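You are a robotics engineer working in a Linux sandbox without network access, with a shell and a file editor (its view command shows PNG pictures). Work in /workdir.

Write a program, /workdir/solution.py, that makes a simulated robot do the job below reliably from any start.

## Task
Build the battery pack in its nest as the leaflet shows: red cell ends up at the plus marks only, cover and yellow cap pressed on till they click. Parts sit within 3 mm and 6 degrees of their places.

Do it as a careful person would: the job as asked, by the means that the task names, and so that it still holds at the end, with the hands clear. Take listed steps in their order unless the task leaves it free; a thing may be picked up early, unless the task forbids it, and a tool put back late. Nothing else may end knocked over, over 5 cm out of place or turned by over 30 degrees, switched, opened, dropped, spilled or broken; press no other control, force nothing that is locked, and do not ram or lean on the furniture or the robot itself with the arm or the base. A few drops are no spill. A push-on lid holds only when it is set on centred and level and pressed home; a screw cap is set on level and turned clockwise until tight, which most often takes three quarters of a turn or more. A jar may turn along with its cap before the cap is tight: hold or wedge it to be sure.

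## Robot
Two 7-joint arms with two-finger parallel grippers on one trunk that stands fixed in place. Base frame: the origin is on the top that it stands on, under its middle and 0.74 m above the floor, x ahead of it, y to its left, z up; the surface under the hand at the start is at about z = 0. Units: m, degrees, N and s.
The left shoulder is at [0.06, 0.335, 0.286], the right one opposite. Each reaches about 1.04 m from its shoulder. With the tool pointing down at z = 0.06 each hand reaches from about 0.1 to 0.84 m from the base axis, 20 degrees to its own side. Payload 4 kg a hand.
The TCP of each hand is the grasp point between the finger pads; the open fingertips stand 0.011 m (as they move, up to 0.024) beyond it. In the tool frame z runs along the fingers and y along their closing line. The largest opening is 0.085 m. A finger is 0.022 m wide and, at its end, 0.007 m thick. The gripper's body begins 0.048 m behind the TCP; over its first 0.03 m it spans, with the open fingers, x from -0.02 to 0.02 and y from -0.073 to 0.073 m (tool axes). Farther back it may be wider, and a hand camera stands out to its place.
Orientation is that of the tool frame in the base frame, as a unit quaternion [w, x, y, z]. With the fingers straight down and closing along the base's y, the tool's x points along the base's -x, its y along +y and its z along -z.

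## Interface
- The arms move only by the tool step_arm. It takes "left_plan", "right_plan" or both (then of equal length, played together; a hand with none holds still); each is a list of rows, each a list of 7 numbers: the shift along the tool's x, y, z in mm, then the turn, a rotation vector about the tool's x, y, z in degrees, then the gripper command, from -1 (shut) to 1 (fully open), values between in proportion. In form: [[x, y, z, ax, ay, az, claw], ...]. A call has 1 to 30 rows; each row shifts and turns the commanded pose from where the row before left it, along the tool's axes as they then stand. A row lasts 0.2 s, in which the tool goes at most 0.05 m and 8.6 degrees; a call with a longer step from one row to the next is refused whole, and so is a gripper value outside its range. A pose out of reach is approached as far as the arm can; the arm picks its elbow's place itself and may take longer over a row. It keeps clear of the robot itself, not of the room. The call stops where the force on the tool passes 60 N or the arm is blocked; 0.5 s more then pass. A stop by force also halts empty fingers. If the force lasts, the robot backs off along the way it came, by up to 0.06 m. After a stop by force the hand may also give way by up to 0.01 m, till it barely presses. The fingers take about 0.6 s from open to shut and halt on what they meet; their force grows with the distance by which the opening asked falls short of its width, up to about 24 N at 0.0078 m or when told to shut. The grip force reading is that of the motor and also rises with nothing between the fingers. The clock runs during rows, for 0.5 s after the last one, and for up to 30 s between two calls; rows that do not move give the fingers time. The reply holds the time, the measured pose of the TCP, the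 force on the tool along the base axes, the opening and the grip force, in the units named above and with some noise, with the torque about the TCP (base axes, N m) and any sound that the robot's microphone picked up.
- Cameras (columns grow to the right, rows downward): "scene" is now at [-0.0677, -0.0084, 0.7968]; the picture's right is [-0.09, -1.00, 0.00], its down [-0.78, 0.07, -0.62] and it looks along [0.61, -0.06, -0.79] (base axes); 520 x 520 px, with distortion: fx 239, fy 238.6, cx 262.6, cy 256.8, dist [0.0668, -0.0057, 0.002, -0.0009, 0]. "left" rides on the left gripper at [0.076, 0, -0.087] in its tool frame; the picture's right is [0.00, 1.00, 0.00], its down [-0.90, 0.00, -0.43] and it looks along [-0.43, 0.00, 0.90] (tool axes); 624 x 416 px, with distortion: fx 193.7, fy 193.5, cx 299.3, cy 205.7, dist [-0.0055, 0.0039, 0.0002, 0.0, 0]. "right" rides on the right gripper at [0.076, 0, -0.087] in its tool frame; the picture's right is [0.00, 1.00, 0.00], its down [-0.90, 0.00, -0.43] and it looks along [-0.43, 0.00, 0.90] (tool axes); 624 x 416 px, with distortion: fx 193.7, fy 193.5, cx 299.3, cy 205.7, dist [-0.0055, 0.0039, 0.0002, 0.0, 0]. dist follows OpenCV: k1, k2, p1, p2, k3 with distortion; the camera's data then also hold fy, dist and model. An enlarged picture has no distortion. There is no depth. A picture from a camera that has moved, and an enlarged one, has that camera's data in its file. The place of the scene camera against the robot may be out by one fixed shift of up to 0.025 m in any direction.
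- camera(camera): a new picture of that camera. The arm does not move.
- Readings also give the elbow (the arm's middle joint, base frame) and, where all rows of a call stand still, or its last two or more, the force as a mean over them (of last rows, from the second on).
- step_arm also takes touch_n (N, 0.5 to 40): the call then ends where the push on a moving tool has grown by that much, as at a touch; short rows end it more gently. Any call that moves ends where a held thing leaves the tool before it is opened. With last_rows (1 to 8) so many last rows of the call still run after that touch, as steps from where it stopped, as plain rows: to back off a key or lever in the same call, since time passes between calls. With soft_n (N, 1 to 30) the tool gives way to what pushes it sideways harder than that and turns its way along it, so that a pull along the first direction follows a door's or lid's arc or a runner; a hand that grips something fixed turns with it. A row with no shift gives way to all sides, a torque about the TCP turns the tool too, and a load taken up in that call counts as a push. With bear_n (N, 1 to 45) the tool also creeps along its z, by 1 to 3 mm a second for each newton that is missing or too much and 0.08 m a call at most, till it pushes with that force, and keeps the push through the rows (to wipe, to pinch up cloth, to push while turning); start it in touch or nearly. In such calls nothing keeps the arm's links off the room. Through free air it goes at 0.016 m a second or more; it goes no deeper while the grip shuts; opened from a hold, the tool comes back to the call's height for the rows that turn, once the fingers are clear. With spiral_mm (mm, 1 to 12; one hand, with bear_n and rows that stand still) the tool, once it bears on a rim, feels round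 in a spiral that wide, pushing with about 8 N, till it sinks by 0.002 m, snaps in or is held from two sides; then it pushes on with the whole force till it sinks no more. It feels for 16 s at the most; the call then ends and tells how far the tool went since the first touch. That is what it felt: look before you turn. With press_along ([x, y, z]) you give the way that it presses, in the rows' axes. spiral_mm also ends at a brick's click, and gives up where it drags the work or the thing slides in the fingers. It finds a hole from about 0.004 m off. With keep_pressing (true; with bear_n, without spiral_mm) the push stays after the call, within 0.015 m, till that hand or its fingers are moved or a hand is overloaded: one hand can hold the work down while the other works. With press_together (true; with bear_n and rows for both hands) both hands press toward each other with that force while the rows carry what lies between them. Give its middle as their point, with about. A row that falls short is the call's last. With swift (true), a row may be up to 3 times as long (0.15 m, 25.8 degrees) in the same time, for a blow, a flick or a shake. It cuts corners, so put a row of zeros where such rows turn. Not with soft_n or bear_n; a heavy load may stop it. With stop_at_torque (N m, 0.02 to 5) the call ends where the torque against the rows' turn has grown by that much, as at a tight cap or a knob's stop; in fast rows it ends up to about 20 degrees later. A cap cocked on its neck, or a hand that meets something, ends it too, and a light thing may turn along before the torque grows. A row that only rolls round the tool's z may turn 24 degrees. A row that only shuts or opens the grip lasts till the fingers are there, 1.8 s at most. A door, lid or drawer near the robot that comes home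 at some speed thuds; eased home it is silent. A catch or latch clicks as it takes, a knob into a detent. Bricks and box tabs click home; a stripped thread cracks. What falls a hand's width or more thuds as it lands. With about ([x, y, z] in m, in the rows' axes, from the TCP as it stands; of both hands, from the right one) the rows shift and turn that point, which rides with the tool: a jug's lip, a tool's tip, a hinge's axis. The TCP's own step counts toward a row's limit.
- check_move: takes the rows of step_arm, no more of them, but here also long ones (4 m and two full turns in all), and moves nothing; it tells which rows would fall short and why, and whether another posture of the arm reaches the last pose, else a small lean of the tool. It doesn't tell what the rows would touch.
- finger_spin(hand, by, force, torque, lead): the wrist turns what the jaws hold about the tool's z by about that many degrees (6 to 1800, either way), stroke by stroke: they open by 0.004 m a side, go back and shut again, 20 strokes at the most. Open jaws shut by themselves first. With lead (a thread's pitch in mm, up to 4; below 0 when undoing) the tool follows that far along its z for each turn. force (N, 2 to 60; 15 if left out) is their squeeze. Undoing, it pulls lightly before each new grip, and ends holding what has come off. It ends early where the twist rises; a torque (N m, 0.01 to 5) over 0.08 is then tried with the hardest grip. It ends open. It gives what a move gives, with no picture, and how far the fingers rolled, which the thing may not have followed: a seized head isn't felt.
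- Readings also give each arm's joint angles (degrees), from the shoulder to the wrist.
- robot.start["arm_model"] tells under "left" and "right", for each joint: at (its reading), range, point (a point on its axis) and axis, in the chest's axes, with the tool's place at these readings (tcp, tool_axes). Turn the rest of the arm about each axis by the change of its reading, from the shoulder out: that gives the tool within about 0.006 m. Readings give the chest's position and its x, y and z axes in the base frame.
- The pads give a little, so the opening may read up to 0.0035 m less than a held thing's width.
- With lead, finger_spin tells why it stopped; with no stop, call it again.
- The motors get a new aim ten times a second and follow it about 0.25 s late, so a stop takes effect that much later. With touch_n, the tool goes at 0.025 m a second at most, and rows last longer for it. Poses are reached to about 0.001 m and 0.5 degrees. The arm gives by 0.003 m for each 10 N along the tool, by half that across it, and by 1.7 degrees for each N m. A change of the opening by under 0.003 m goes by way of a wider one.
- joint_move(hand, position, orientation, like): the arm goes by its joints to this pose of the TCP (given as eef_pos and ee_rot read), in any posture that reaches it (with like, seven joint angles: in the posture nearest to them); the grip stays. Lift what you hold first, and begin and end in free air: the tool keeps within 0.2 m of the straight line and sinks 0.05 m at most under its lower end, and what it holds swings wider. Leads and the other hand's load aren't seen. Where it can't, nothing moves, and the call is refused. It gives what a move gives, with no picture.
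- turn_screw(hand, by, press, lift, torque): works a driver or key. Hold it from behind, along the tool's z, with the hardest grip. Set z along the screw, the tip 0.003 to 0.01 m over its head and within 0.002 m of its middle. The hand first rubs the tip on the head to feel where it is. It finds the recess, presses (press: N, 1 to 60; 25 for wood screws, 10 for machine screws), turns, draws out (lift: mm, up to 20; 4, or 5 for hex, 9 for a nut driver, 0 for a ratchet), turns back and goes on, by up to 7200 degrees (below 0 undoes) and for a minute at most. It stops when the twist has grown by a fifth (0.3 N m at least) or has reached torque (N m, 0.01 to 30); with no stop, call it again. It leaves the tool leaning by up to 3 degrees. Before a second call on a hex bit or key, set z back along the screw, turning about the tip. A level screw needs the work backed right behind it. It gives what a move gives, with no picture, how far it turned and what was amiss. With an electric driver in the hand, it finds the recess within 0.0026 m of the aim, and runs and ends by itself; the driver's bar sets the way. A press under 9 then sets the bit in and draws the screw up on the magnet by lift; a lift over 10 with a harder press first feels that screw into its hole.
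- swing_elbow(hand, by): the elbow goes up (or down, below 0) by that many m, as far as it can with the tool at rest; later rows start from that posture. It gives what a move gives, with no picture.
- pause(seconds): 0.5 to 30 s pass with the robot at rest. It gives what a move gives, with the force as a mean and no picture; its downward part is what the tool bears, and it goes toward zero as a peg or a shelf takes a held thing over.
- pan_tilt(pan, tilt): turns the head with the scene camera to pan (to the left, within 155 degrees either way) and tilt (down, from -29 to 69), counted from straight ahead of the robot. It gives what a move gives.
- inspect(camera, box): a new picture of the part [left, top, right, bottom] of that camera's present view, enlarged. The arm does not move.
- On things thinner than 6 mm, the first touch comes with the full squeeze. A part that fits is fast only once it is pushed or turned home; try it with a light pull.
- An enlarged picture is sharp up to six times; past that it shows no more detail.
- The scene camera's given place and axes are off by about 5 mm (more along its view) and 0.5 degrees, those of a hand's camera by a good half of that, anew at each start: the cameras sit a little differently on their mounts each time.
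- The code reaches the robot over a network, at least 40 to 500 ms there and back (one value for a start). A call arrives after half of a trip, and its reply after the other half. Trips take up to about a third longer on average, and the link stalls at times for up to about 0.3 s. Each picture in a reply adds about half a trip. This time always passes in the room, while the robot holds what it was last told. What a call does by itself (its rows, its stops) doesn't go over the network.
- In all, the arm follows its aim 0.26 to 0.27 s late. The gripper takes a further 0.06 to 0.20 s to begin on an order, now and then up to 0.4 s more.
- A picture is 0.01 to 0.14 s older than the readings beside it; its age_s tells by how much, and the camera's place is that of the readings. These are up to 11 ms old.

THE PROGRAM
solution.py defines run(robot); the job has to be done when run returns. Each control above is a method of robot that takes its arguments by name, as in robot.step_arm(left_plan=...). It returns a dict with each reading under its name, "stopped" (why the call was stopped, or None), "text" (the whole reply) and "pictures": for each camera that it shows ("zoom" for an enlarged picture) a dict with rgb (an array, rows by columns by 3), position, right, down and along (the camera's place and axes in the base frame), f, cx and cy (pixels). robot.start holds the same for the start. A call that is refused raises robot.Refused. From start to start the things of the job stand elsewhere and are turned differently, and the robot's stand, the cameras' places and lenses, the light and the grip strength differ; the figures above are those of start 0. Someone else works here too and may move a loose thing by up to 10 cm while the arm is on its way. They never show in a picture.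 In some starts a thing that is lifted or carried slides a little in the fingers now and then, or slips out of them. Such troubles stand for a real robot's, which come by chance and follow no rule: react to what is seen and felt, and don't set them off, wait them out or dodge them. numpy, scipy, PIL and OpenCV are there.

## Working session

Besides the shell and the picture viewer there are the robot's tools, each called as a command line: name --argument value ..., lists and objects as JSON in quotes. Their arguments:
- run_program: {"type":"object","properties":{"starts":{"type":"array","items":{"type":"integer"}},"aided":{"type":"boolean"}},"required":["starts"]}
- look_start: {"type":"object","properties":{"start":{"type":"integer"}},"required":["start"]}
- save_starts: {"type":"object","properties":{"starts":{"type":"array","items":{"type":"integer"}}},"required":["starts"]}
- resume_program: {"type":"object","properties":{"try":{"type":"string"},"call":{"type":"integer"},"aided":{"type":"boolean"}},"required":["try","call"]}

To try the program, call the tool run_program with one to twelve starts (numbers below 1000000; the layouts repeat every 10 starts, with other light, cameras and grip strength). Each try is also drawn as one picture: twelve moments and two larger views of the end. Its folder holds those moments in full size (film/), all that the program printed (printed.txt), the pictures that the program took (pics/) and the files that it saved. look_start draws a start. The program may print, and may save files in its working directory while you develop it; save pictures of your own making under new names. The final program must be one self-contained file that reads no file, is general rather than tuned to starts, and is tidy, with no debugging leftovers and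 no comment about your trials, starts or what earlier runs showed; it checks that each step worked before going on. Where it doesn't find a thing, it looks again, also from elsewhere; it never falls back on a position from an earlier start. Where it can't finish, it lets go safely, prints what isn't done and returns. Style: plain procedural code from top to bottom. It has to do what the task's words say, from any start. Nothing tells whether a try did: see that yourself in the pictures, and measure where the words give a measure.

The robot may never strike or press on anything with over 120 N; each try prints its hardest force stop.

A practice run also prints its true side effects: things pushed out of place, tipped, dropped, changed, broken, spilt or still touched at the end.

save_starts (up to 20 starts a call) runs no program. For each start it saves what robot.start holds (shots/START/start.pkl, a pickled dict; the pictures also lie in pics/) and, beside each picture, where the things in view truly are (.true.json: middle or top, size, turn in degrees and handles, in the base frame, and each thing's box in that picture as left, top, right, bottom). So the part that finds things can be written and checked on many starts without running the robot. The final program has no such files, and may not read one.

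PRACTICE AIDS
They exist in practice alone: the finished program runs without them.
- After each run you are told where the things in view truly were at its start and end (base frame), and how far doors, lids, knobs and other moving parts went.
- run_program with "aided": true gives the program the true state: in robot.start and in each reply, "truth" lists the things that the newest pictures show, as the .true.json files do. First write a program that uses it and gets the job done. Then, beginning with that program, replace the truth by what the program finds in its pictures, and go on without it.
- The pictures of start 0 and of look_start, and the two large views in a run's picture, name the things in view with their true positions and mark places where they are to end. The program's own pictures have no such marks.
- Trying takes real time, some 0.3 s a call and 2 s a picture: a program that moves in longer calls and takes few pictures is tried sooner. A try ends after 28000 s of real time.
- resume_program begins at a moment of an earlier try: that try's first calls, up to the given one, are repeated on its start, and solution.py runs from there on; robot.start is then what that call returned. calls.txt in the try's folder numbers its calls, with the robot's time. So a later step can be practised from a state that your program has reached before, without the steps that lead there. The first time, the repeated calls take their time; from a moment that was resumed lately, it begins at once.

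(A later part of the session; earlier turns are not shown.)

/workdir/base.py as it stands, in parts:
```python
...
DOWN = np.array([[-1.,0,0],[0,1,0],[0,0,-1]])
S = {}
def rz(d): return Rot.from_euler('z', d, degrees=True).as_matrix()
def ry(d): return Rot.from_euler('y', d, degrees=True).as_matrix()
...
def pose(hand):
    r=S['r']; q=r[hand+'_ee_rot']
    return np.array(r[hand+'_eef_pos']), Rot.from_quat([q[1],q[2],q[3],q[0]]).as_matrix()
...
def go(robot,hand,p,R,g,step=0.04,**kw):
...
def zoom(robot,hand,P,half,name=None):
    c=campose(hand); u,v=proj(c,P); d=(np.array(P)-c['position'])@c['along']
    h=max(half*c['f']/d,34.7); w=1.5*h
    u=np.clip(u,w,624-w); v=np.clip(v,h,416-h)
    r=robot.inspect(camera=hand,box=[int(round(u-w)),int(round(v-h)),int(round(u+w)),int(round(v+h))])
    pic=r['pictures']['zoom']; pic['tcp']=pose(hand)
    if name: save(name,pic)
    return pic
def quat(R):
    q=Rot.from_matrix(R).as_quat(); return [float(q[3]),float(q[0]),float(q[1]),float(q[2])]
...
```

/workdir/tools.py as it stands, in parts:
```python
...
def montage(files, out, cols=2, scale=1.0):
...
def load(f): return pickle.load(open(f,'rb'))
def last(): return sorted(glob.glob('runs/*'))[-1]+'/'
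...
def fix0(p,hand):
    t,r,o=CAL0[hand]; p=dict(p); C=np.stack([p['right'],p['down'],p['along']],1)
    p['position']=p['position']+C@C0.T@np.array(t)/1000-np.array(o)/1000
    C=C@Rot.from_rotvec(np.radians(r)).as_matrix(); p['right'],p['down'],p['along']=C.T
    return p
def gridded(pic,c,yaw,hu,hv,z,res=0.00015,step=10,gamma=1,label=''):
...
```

View /workdir/tmp/m.png

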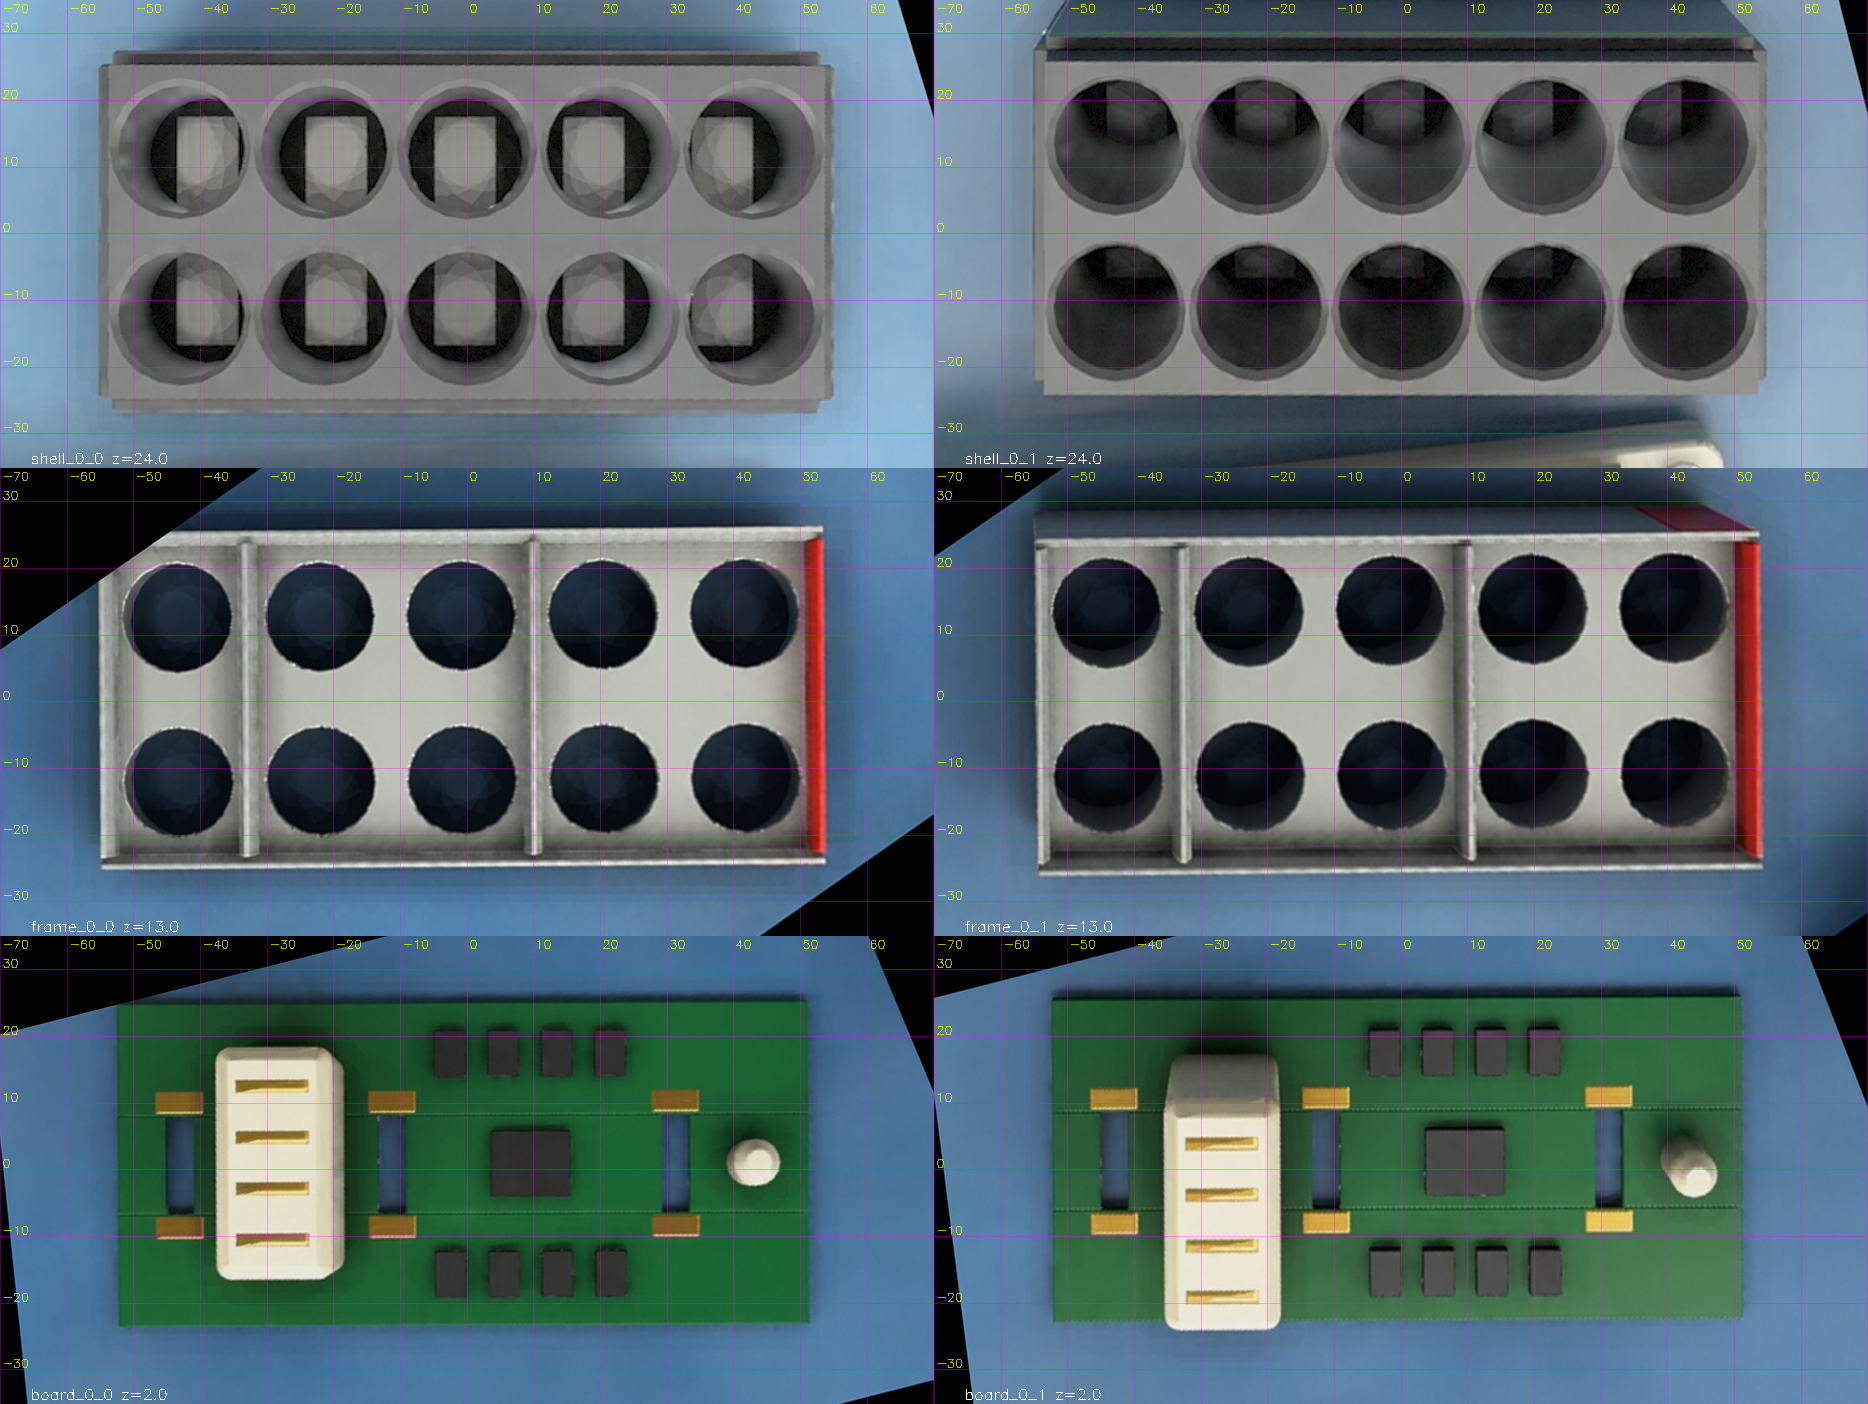

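```bash
cd /workdir; python3 - <<'E'
from tools import *
d='runs/006_start0/'
L=lambda n:fix0(load(d+n+'.pkl'),'left'); R=lambda n:fix0(load(d+n+'.pkl'),'right')
ims=[]
for n in ('cover_0_0','cover_0_1'): ims.append(gridded(L(n),(0.385,0.315),84,0.07,0.04,0.078,gamma=0.55,label=n))
for n in ('plates_0_0','plates_90_1'): ims.append(gridded(L(n),(0.526,0.112),86,0.056,0.028,0.005,res=0.00012,label=n))
for n in ('spring_0_0','spring_90_1'): ims.append(gridded(L(n),(0.536,0.275),86,0.047,0.0235,0.018,res=0.0001,label=n))
montage(ims,'tmp/m.png',2)
ims=[]
for n in ('cap_0_0','cap_0_1'): ims.append(gridded(R(n),(0.565,-0.44),75,0.06,0.035,0.011,label=n))
for n in ('left00','left03'): ims.append(gridded(fix0(load('runs/008_start0/'+n+'.pkl'),'left'),(0.422,-0.05),90,0.094,0.062,0.018,res=0.0002,label=n))
for n in ('cells_0_0','cells_0_1'): ims.append(gridded(R(n),(0.485,-0.3),90,0.117,0.05,0.071,res=0.00025,label=n))
montage(ims,'tmp/m2.png',2)
E
```

```text
(no output)
```

View /workdir/tmp/m.png

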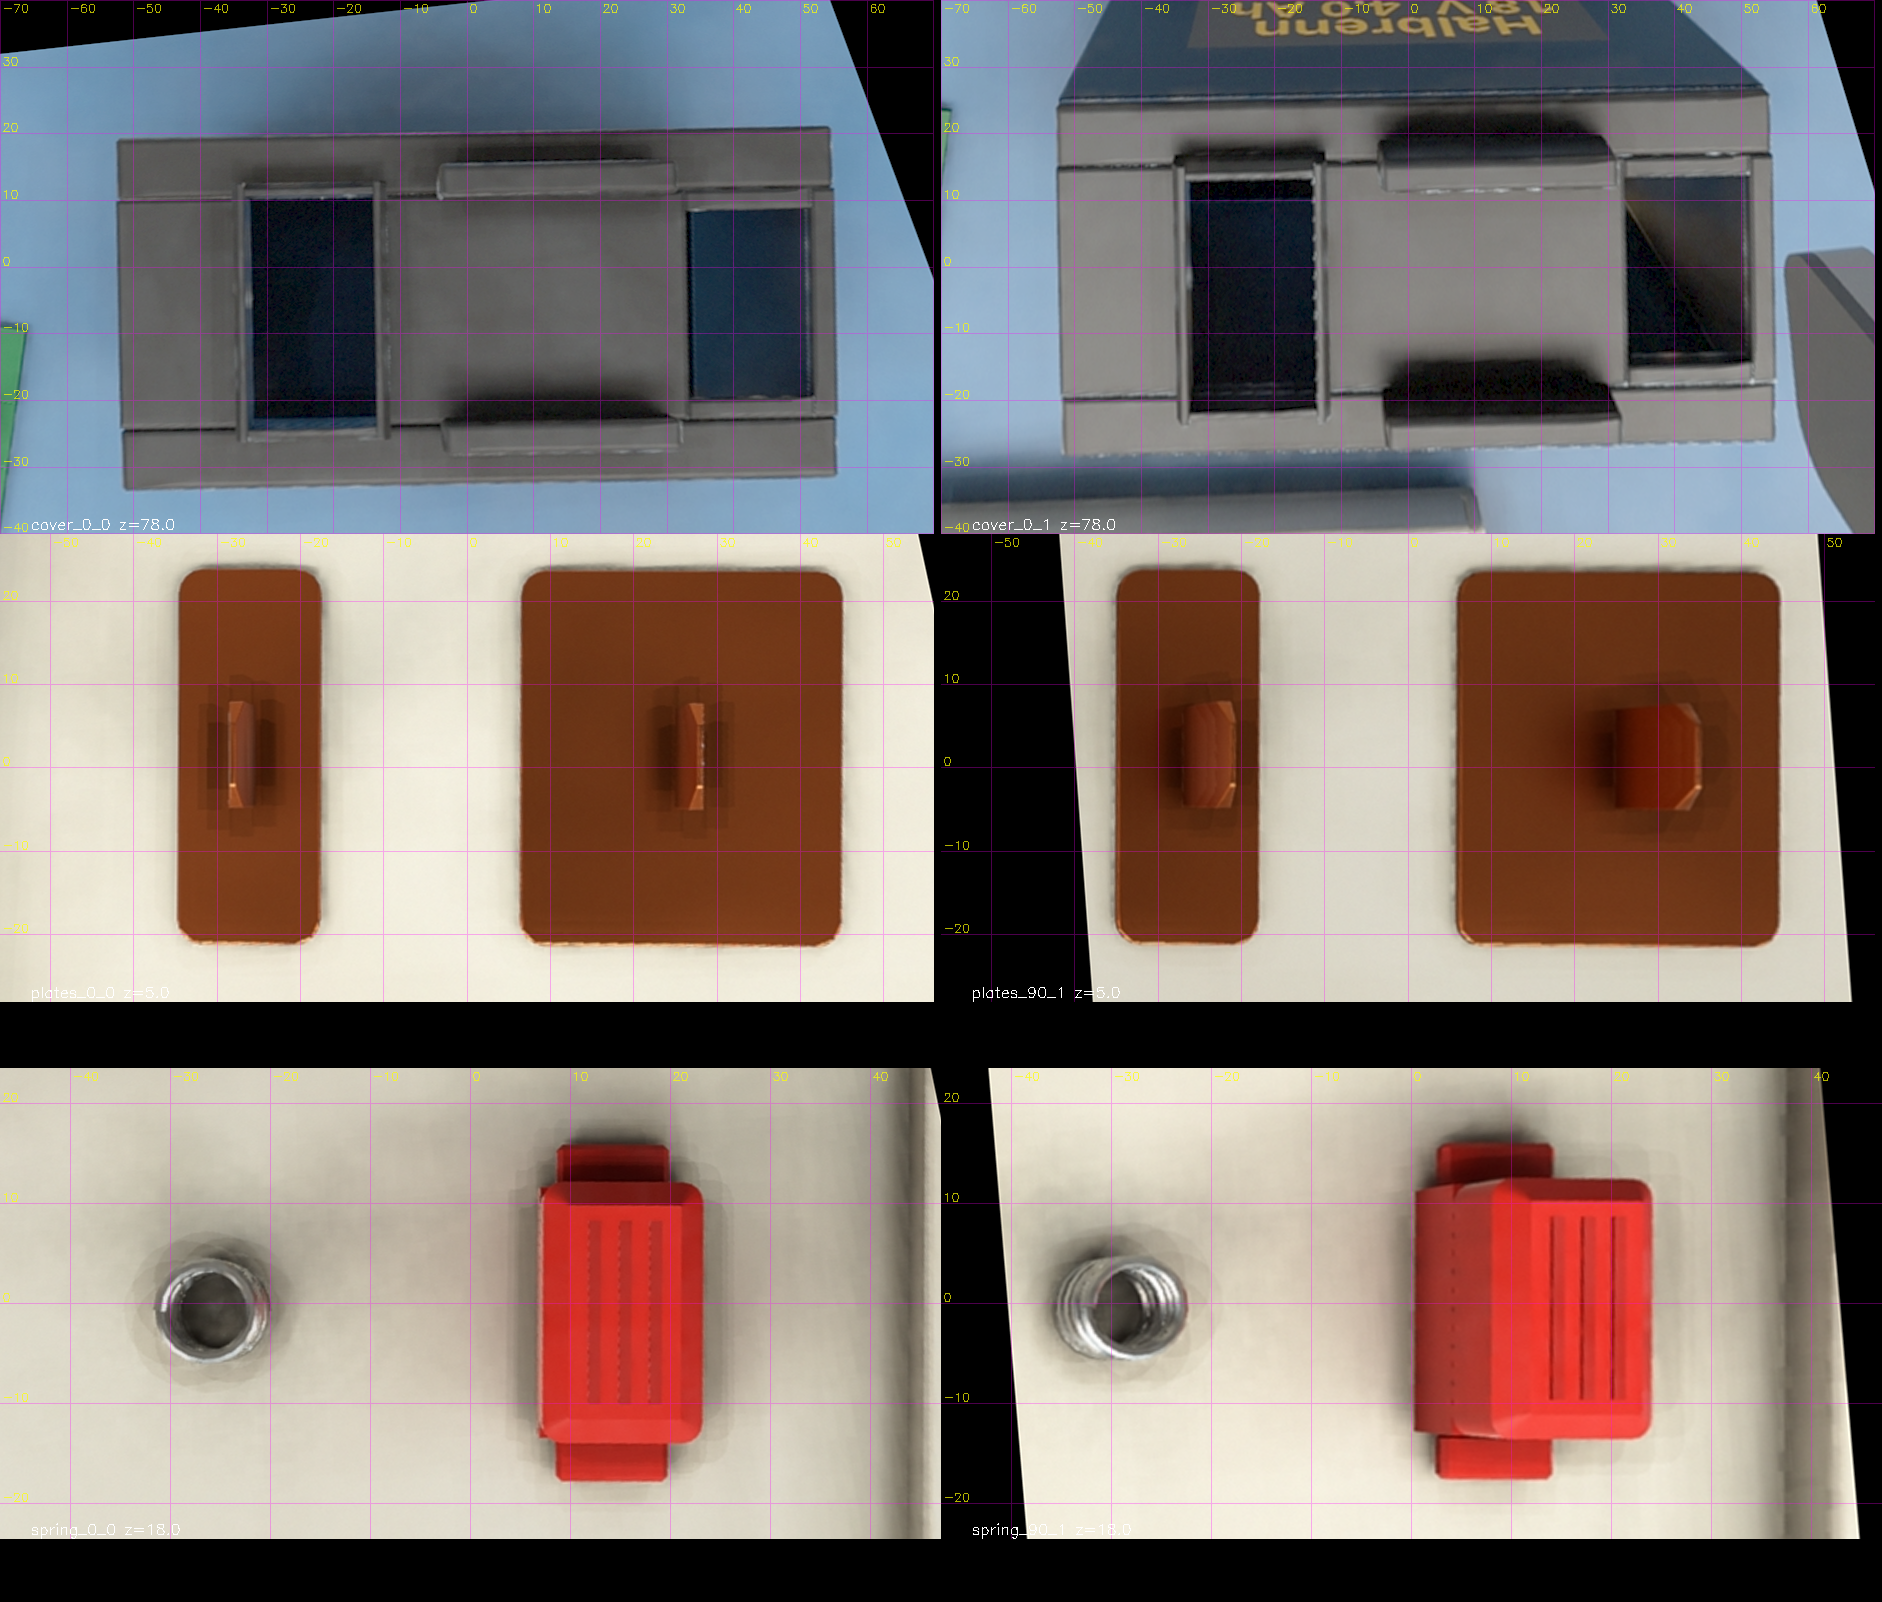

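View /workdir/tmp/m2.png

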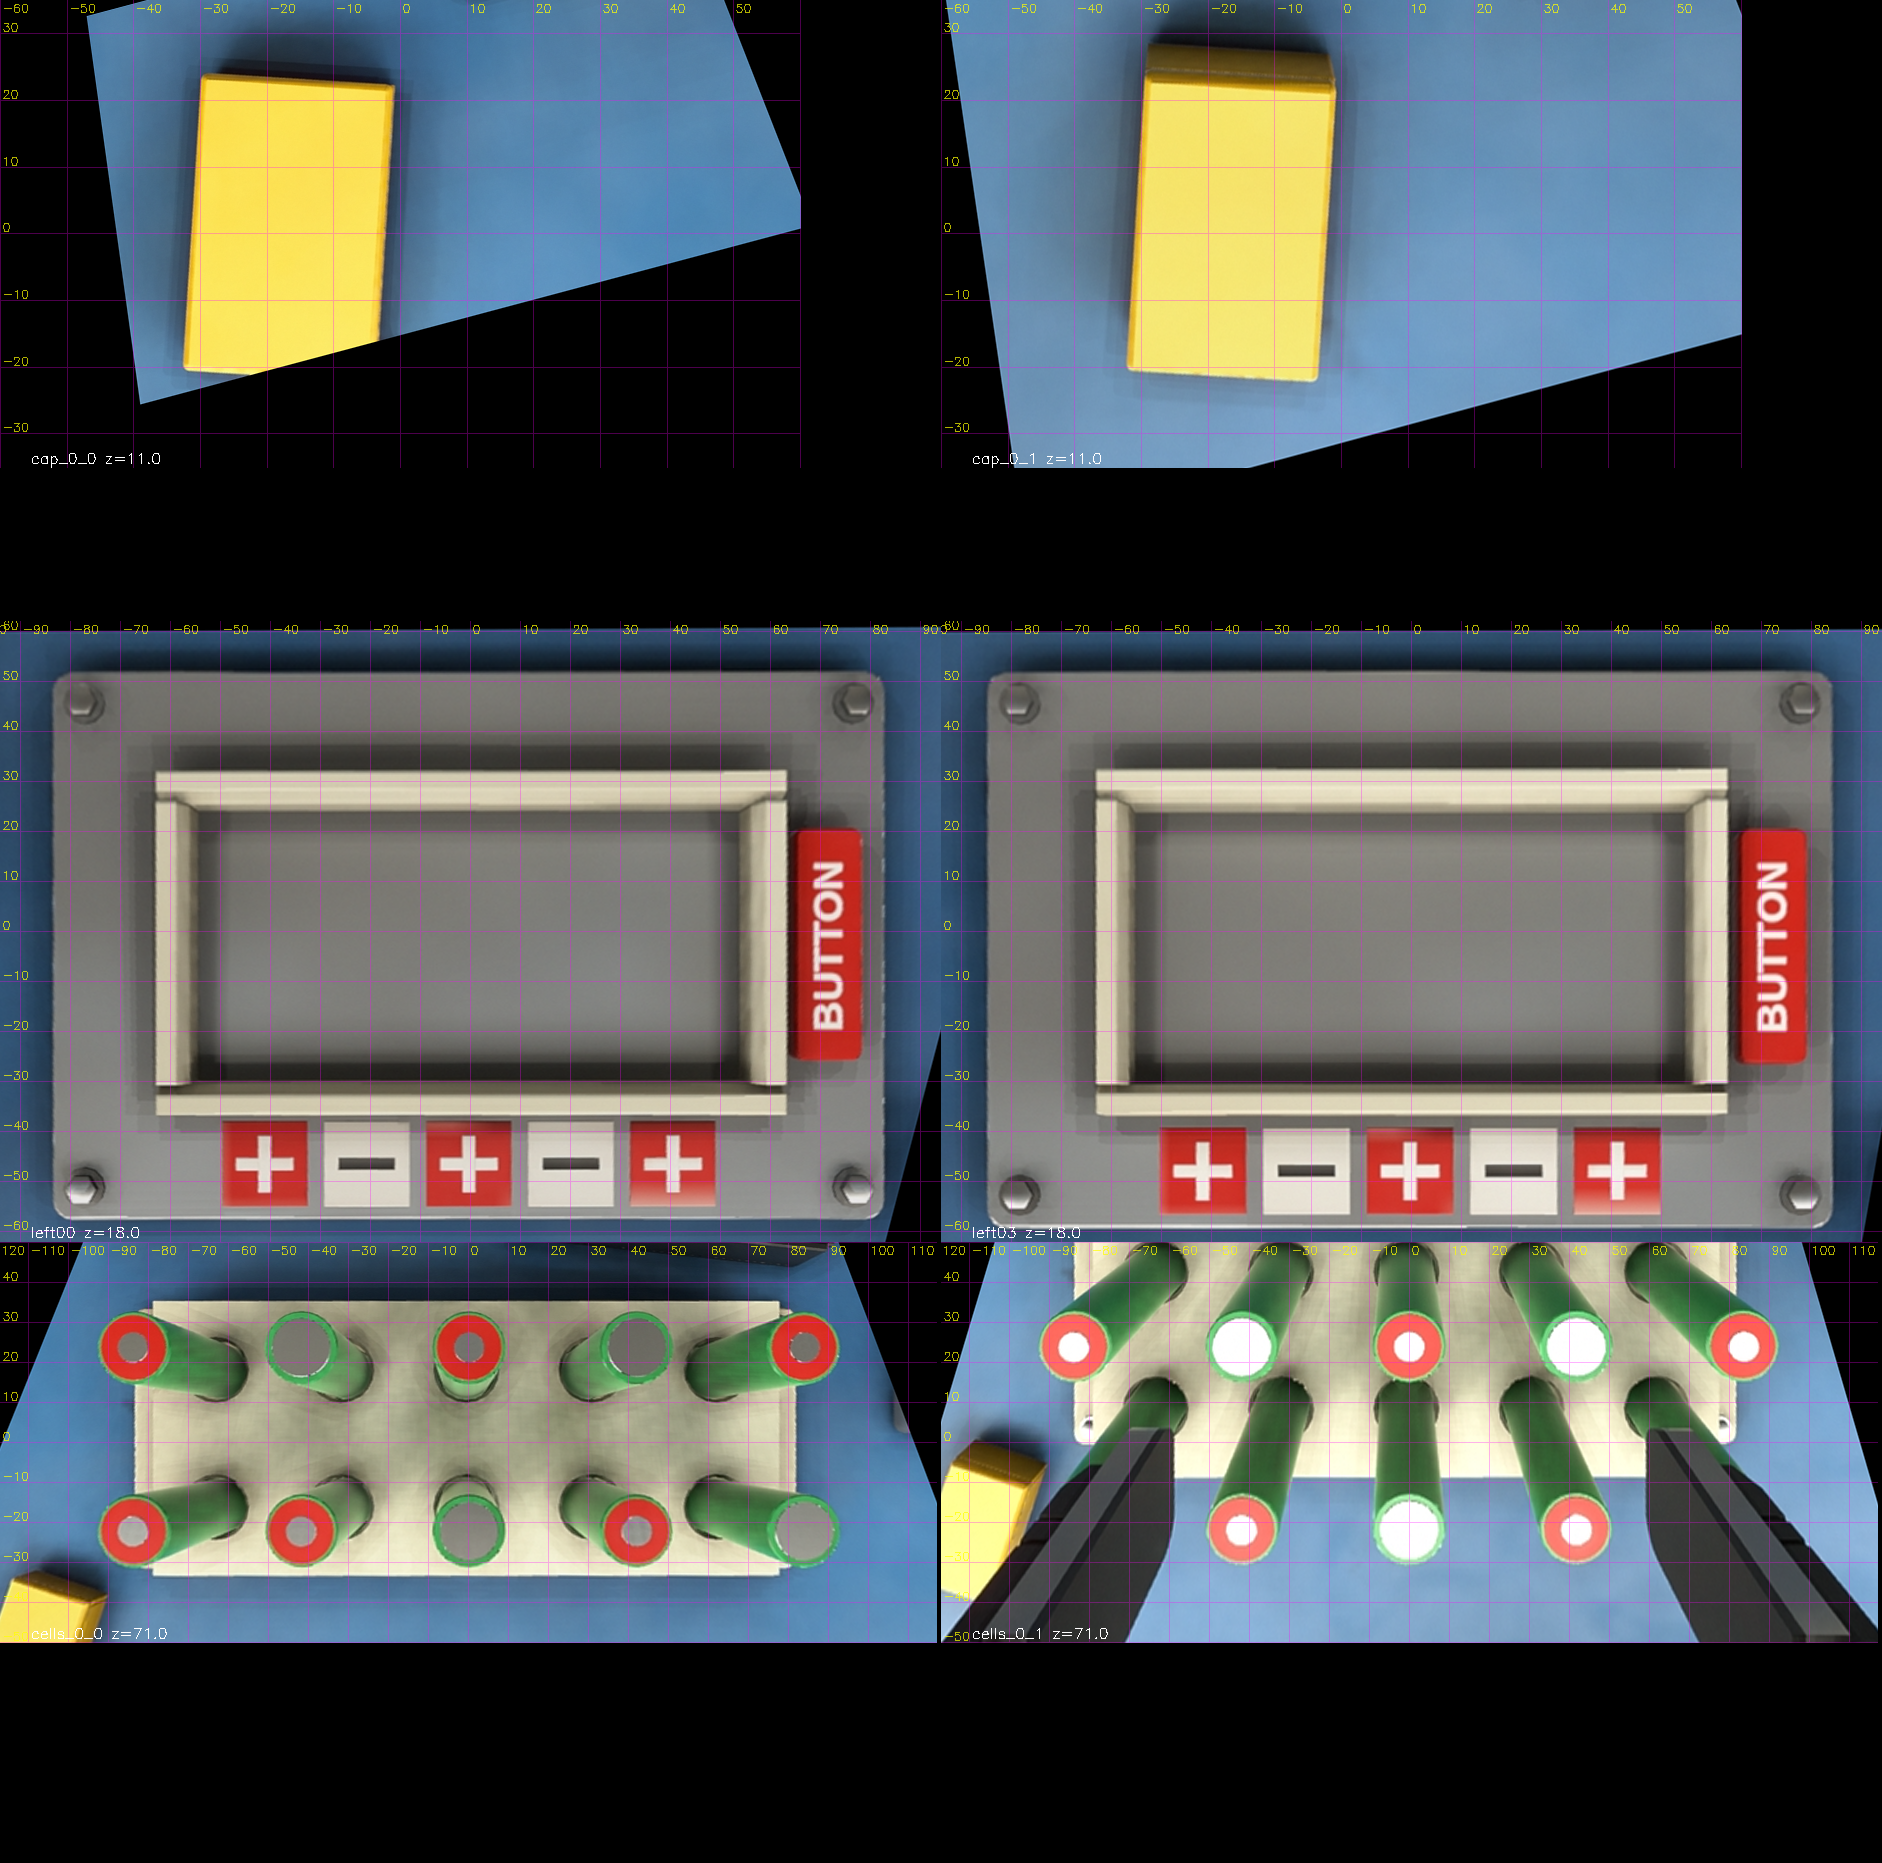

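```bash
cd /workdir; cat >> base.py <<'E'
CMD={}
def path(hand,p1,R1,fr,g):
    p0,R0=CMD[hand]; rv=Rot.from_matrix(R0.T@R1).as_rotvec(); rows=[]; R=R0; f0=0
    for f in fr:
        d=f-f0; f0=f
        rows.append([float(v) for v in [*(R.T@(p1-p0)*d*1000),*np.degrees(rv*d),g]]); R=R@Rot.from_rotvec(rv*d).as_matrix()
    CMD[hand]=(p1,R1)
    return rows
E
cat base.py > solution.py; cat >> solution.py <<'E'
def run(robot):
    S['r']=robot.start
    for hand,sg in (('left',1),('right',-1)):
        S['r']=robot.joint_move(hand=hand,position=[0.45,0.3*sg,0.25],orientation=quat(rz(180)@DOWN),like=[20,25,0,85,0,70,-20])
        CMD[hand]=(np.array([0.45,0.3*sg,0.25]),rz(180)@DOWN)
    rng=np.random.default_rng(0)
    hand='right'
    S['r']=robot.step_arm(right_plan=path(hand,np.array([0.425,-0.05,0.12]),rz(180)@DOWN,np.arange(1,11)/10,1))
    modes={'abrupt':[.5,1],'still':[.5,1,1,1,1,1,1],'decay':[.4,.7,.85,.93,.97,.99,1,1],'slow':list(np.arange(1,21)/20),'smooth':list(0.5-0.5*np.cos(np.arange(1,21)/20*np.pi)),'over':[.5,1.0,1.1,0.93,1.04,0.98,1.01,1,1]}
    for m,fr in modes.items():
        E=[];E2=[]
        for i in range(12):
            p=np.array([0.425,-0.05,0.12])+rng.uniform(-1,1,3)*[.02,.02,.02]; R=rz(180+rng.uniform(-3,3))@DOWN
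            S['r']=robot.step_arm(right_plan=path(hand,p,R,fr,1))
            q,Q=pose(hand); E.append(np.r_[(q-p)*1000,np.degrees(Rot.from_matrix(Q@R.T).as_rotvec())])
            S['r']=robot.pause(seconds=1)
            q,Q=pose(hand); E2.append(np.r_[(q-p)*1000,np.degrees(Rot.from_matrix(Q@R.T).as_rotvec())])
        E=np.array(E);E2=np.array(E2)
        print(m,E.mean(0).round(2),E.std(0).round(2),'|',E2.mean(0).round(2),E2.std(0).round(2),'|',(E2-E).std(0).round(2))
    go(robot,'right',[0.45,-0.3,0.2],rz(180)@DOWN,1)
    T={'left':[('board',(0.4,0.163,0.01),0.045),('cover',(0.388,0.315,0.04),0.065),('plates',(0.526,0.11,0.01),0.035),('spring',(0.535,0.27,0.01),0.03),('nest',(0.425,-0.05,0.01),0.065)],
       'right':[('shell',(0.387,-0.227,0.02),0.05),('frame',(0.355,-0.433,0.01),0.05),('cap',(0.561,-0.456,0.01),0.025),('cells',(0.485,-0.3,0.04),0.07)]}
    for hand in T:
        sg=1 if hand=='left' else -1
        for name,P,half in T[hand]:
          for k,(yaw,off) in enumerate(((180,-0.05),(90,-0.05),(90,0.076))):
            R=rz(yaw*sg)@DOWN@ry(-25 if k<2 else 0)
            p=np.array([P[0],P[1],0.125])-rz(yaw*sg)@DOWN@[off,0,0]
            go(robot,hand,p,R,1); S['r']=robot.pause(seconds=0.5)
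            zoom(robot,hand,P,half,'%s_%d'%(name,k))
        go(robot,hand,[0.45,0.3*sg,0.25],rz(180)@DOWN,1)
E
```

```text
(no output)
```

run_program --starts '[0]'

```text
start 0: the program ran to its end; ended at 494 s after 231 calls; force stops 0; side effects: none; picture: runs/009_start0/film.png
truly, at the start (base frame, m): pack shell middle [0.387, -0.227, 0.012], turned 84.0 degrees; pack cell middle [0.462, -0.216, 0.039], turned 90.0 degrees; pack cell middle [0.462, -0.3, 0.039], turned 90.0 degrees; pack cell middle [0.462, -0.258, 0.039], turned 90.0 degrees; pack cell middle [0.462, -0.342, 0.039], turned 90.0 degrees; pack cell middle [0.462, -0.384, 0.039], turned 90.0 degrees; pack cell middle [0.508, -0.258, 0.039], turned 90.0 degrees; pack cell middle [0.508, -0.216, 0.039], turned 90.0 degrees; pack cell middle [0.508, -0.3, 0.039], turned 90.0 degrees; pack cell middle [0.508, -0.342, 0.039], turned 90.0 degrees; pack cell middle [0.508, -0.384, 0.039], turned 90.0 degrees; cell frame middle [0.355, -0.433, 0.008], turned 55.0 degrees; narrow bus plate middle [0.524, 0.086, 0.012], turned 86.0 degrees; wide bus plate middle [0.528, 0.138, 0.012], turned 86.0 degrees; wide bus plate middle [0.532, 0.198, 0.012], turned 86.0 degrees; protection board middle [0.4, 0.163, 0.011], turned 76.0 degrees
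truly, at the end (base frame, m): pack shell middle [0.387, -0.227, 0.012], turned 84.0 degrees; pack cell middle [0.462, -0.216, 0.039], turned 90.0 degrees; pack cell middle [0.462, -0.3, 0.039], turned 90.0 degrees; pack cell middle [0.462, -0.258, 0.039], turned 90.0 degrees; pack cell middle [0.462, -0.342, 0.039], turned 90.0 degrees; pack cell middle [0.462, -0.384, 0.039], turned 90.0 degrees; pack cell middle [0.508, -0.258, 0.039], turned 90.0 degrees; pack cell middle [0.508, -0.216, 0.039], turned 90.0 degrees; pack cell middle [0.508, -0.3, 0.039], turned 90.0 degrees; pack cell middle [0.508, -0.342, 0.039], turned 90.0 degrees; pack cell middle [0.508, -0.384, 0.039], turned 90.0 degrees; cell frame middle [0.355, -0.433, 0.008], turned 55.0 degrees; narrow bus plate middle [0.524, 0.086, 0.012], turned 86.0 degrees; wide bus plate middle [0.528, 0.138, 0.012], turned 86.0 degrees; wide bus plate middle [0.532, 0.198, 0.012], turned 86.0 degrees; protection board middle [0.4, 0.163, 0.011], turned 76.0 degrees
.7 -0.1  1. ] [-0.14  0.07 -0.09] F [-0.6, -0.2, 0.5] w 0.0855 [35.6, 59.9, 2.6, 46.7, -16.0, 94.5, -32.0] 424.1
left -> [ 0.425 -0.1    0.125] err [10.5 11.1 -0.1] [ 0.07  0.32 18.49] F [-0.5, -0.3, 0.6] w 0.0855 [51.9, 64.1, -1.1, 37.9, 8.8, 102.0, 19.0] 428.6
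left -> [0.425 0.026 0.125] err [-1.3 -0.3  0. ] [ 0.16 -0.49 -0.16] F [-0.5, 0.9, 0.2] w 0.0855 [29.7, 34.7, -15.8, 96.1, 12.1, 50.5, 39.7] 432.3
left -> [0.45 0.3  0.25] err [ 2.1 -0.6 -0.3] [-0.23  0.23 -0.11] F [-0.5, -0.9, 0.0] w 0.0855 [9.8, 14.9, 7.3, 100.2, -2.3, 65.2, -1.7] 438.1
right -> [ 0.437 -0.227  0.125] err [ 0.6 -0.4  1. ] [-0.14  0.65 -0.09] F [-0.2, -0.3, 0.1] w 0.0851 [10.0, 41.2, -2.2, 87.7, -3.7, 76.2, -10.4] 439.7
right -> [ 0.387 -0.177  0.125] err [0.7 0.1 0.3] [ 0.25 -0.25 -0.03] F [0.1, -0.3, 0.0] w 0.0851 [28.3, 33.8, -18.1, 105.8, 30.7, 64.0, 25.7] 444.6
right -> [ 0.387 -0.303  0.125] err [0.5 0.6 0.1] [0.   0.   0.16] F [-0.7, -0.1, -0.5] w 0.0851 [-16.3, 21.4, -26.5, 122.7, 15.0, 38.8, 69.8] 448.1
right -> [ 0.405 -0.433  0.125] err [-1.5 -0.3 -0.1] [-0.02 -0.18 -0.11] F [0.4, 0.3, -0.1] w 0.0851 [-10.8, 37.3, 2.6, 95.7, 4.1, 71.3, 11.0] 453.3
right -> [ 0.355 -0.383  0.125] err [ 1.   0.4 -1.3] [0.25 0.25 0.03] F [0.4, -1.0, -1.0] w 0.0851 [4.5, 21.9, -12.4, 128.9, 41.4, 45.7, 40.1] 458.2
right -> [ 0.355 -0.509  0.125] err [ 0.1 -0.5  1.4] [-0.24 -0.41  0.32] F [1.2, -0.7, 0.4] w 0.0851 [-62.4, 26.2, -41.1, 119.8, 25.6, 42.3, 95.3] 462.0
right -> [ 0.611 -0.456  0.125] err [-0.7  0.7 -0.9] [-0.11  0.29  0.02] F [0.1, 0.2, 0.3] w 0.0851 [-12.0, 66.1, -5.9, 33.8, 9.4, 105.3, 8.8] 467.0
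right -> [ 0.561 -0.406  0.125] err [0.8 0.6 0.2] [-0.15 -0.3   0.15] F [0.0, 0.3, 0.6] w 0.0851 [-4.9, 41.0, -18.3, 91.2, 42.9, 61.8, 55.3] 471.9
right -> [ 0.561 -0.532  0.125] err [-0.9  0.8 -0.4] [ 0.41 -0.24  0.16] F [-0.4, 0.9, 0.2] w 0.0851 [-39.5, 45.1, -31.3, 81.1, 24.4, 60.6, 93.9] 475.3
right -> [ 0.535 -0.3    0.125] err [ 1.3 -0.6 -0.3] [0.02 0.41 0.11] F [0.3, 0.8, -0.2] w 0.0851 [-0.3, 51.9, -6.3, 65.3, 3.0, 88.4, -5.4] 480.4
right -> [ 0.485 -0.25   0.125] err [ 0.7 -0.1  0.5] [-0.07 -0.22  0.13] F [-0.5, 0.0, -0.5] w 0.0851 [12.5, 38.5, -21.3, 97.3, 38.2, 66.2, 36.9] 485.4
right -> [ 0.485 -0.376  0.125] err [ 0.8 -0.1  0.4] [ 0.16 -0.32  0.4 ] F [0.2, 0.5, 1.4] w 0.0851 [-28.8, 33.1, -32.6, 104.8, 22.9, 48.5, 75.4] 488.8
right -> [ 0.45 -0.3   0.25] err [ 1.7 -0.1 -0.6] [ 0.11  0.23 -0.46] F [0.7, -0.6, -0.6] w 0.0851 [-7.8, 15.9, -15.3, 99.6, 4.5, 65.3, -9.3] 493.8
```

```bash
cd /workdir; d=$(ls -d runs/* | tail -1); echo $d; cat $d/printed.txt | cut -c1-270 | head -6; python3 - <<'E'
from tools import *
d=last()
N=('board','cover','plates','spring','nest','shell','frame','cap','cells')
for n in N:
  for k in range(3):
    p=load(d+'%s_%d.pkl'%(n,k)); t,R=p['tcp']; C=np.stack([p['right'],p['down'],p['along']],1)
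    print(n.ljust(8),(p['position']-t-R@[.076,0,-.0866])*1000, np.degrees(Rot.from_matrix(R.T@C).as_euler('xyz')),t)
montage([np.array(Image.open(d+'%s_%d.png'%(n,k)))[::-1,::-1] for n in N for k in (0,1)],'tmp/m.png',4,0.8)
E
```

```text
runs/009_start0
abrupt [ 0.13  0.06 -0.02 -0.08  0.01  0.03] [0.47 0.49 0.39 0.07 0.07 0.13] | [ 0.11  0.03  0.02 -0.07  0.02  0.04] [0.4  0.45 0.28 0.06 0.04 0.13] | [0.18 0.22 0.18 0.09 0.09 0.06]
still [-0.35 -0.09  0.18  0.09  0.02  0.03] [0.5  0.32 0.29 0.05 0.06 0.16] | [-0.34 -0.1   0.18  0.09 -0.01  0.03] [0.5  0.33 0.27 0.05 0.03 0.16] | [0.03 0.03 0.07 0.   0.05 0.  ]
decay [-0.06  0.09 -0.01  0.07  0.03 -0.02] [0.34 0.46 0.38 0.06 0.05 0.13] | [-0.06  0.09 -0.01  0.07  0.02 -0.02] [0.33 0.45 0.35 0.06 0.06 0.13] | [0.03 0.03 0.06 0.   0.03 0.  ]
slow [-0.83 -2.03 -1.4  -0.    0.08  0.14] [0.52 0.44 0.83 0.05 0.07 0.25] | [-0.83 -2.   -1.37  0.01  0.09  0.15] [0.52 0.46 0.78 0.03 0.07 0.26] | [0.1  0.11 0.12 0.03 0.06 0.03]
smooth [-1.2  -3.24 -1.79 -0.03  0.19  0.1 ] [0.3  0.39 0.31 0.05 0.07 0.17] | [-1.19 -3.26 -1.81 -0.02  0.19  0.1 ] [0.28 0.39 0.34 0.04 0.07 0.18] | [0.06 0.07 0.09 0.03 0.   0.05]
over [-0.86 -3.39 -1.58  0.07  0.04  0.13] [0.17 0.26 0.38 0.06 0.13 0.14] | [-0.88 -3.41 -1.51  0.06  0.04  0.12] [0.15 0.25 0.29 0.06 0.13 0.14] | [0.06 0.09 0.23 0.03 0.   0.03]
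board    [-0.332  0.295 -0.594] [-25.532  -0.006  89.99 ] [0.45  0.164 0.125]
board    [-0.788 -0.596 -0.336] [-25.451   0.029  89.954] [0.401 0.113 0.126]
board    [-0.802 -0.022 -0.206] [-25.413  -0.011  89.997] [0.399 0.239 0.124]
cover    [-0.625  0.15  -0.532] [-25.519   0.065  90.014] [0.438 0.313 0.126]
cover    [-0.755 -0.191 -0.166] [-25.412  -0.082  90.106] [0.387 0.265 0.123]
cover    [-1.367 -0.011  0.034] [-25.366   0.004  90.042] [0.39  0.392 0.126]
plates   [-0.504 -0.034 -0.52 ] [-25.541  -0.004  90.127] [0.575 0.11  0.124]
plates   [-0.735 -0.368 -0.345] [-25.477   0.046  90.021] [0.526 0.059 0.125]
plates   [-0.94  -0.301 -0.199] [-25.461   0.059  89.982] [0.525 0.186 0.124]
spring   [-0.335  0.25  -0.438] [-25.477   0.132  90.057] [0.585 0.27  0.125]
spring   [-0.954 -0.332 -0.19 ] [-25.454  -0.026  90.073] [0.535 0.221 0.125]
spring   [-0.91  -0.2   -0.099] [-25.368   0.072  90.005] [0.535 0.346 0.125]
nest     [-0.435  0.25  -0.438] [-25.452   0.021  90.091] [ 0.476 -0.05   0.126]
nest     [-0.742 -0.176 -0.446] [-25.512   0.023  90.047] [ 0.436 -0.089  0.125]
nest     [-0.751 -0.057  0.019] [-25.38    0.02   90.055] [0.424 0.026 0.125]
shell    [ 1.396  0.151 -0.02 ] [-25.513  -0.043  90.135] [ 0.438 -0.227  0.126]
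shell    [ 0.768  0.876 -0.014] [-25.491  -0.017  90.074] [ 0.387 -0.176  0.125]
shell    [1.093 0.878 0.308] [-25.533   0.029  90.041] [ 0.387 -0.303  0.125]
frame    [ 1.356  0.436 -0.244] [-25.535   0.011  90.084] [ 0.404 -0.434  0.126]
frame    [ 0.851  0.506 -0.003] [-25.653   0.015  90.05 ] [ 0.356 -0.383  0.124]
frame    [1.019 0.834 0.226] [-25.627  -0.034  90.042] [ 0.355 -0.509  0.126]
cap      [ 1.275  0.314 -0.232] [-25.536   0.115  90.065] [ 0.61  -0.456  0.124]
cap      [0.992 0.99  0.233] [-25.596  -0.022  90.142] [ 0.562 -0.405  0.125]
cap      [1.545 0.345 0.286] [-25.472  -0.014  90.03 ] [ 0.56  -0.532  0.125]
cells    [1.396 0.465 0.08 ] [-25.487   0.073  90.026] [ 0.536 -0.301  0.125]
cells    [ 1.233  0.754 -0.013] [-25.585  -0.03   90.014] [ 0.485 -0.25   0.126]
cells    [1.197 0.825 0.294] [-25.537  -0.099  90.096] [ 0.485 -0.376  0.125]
```

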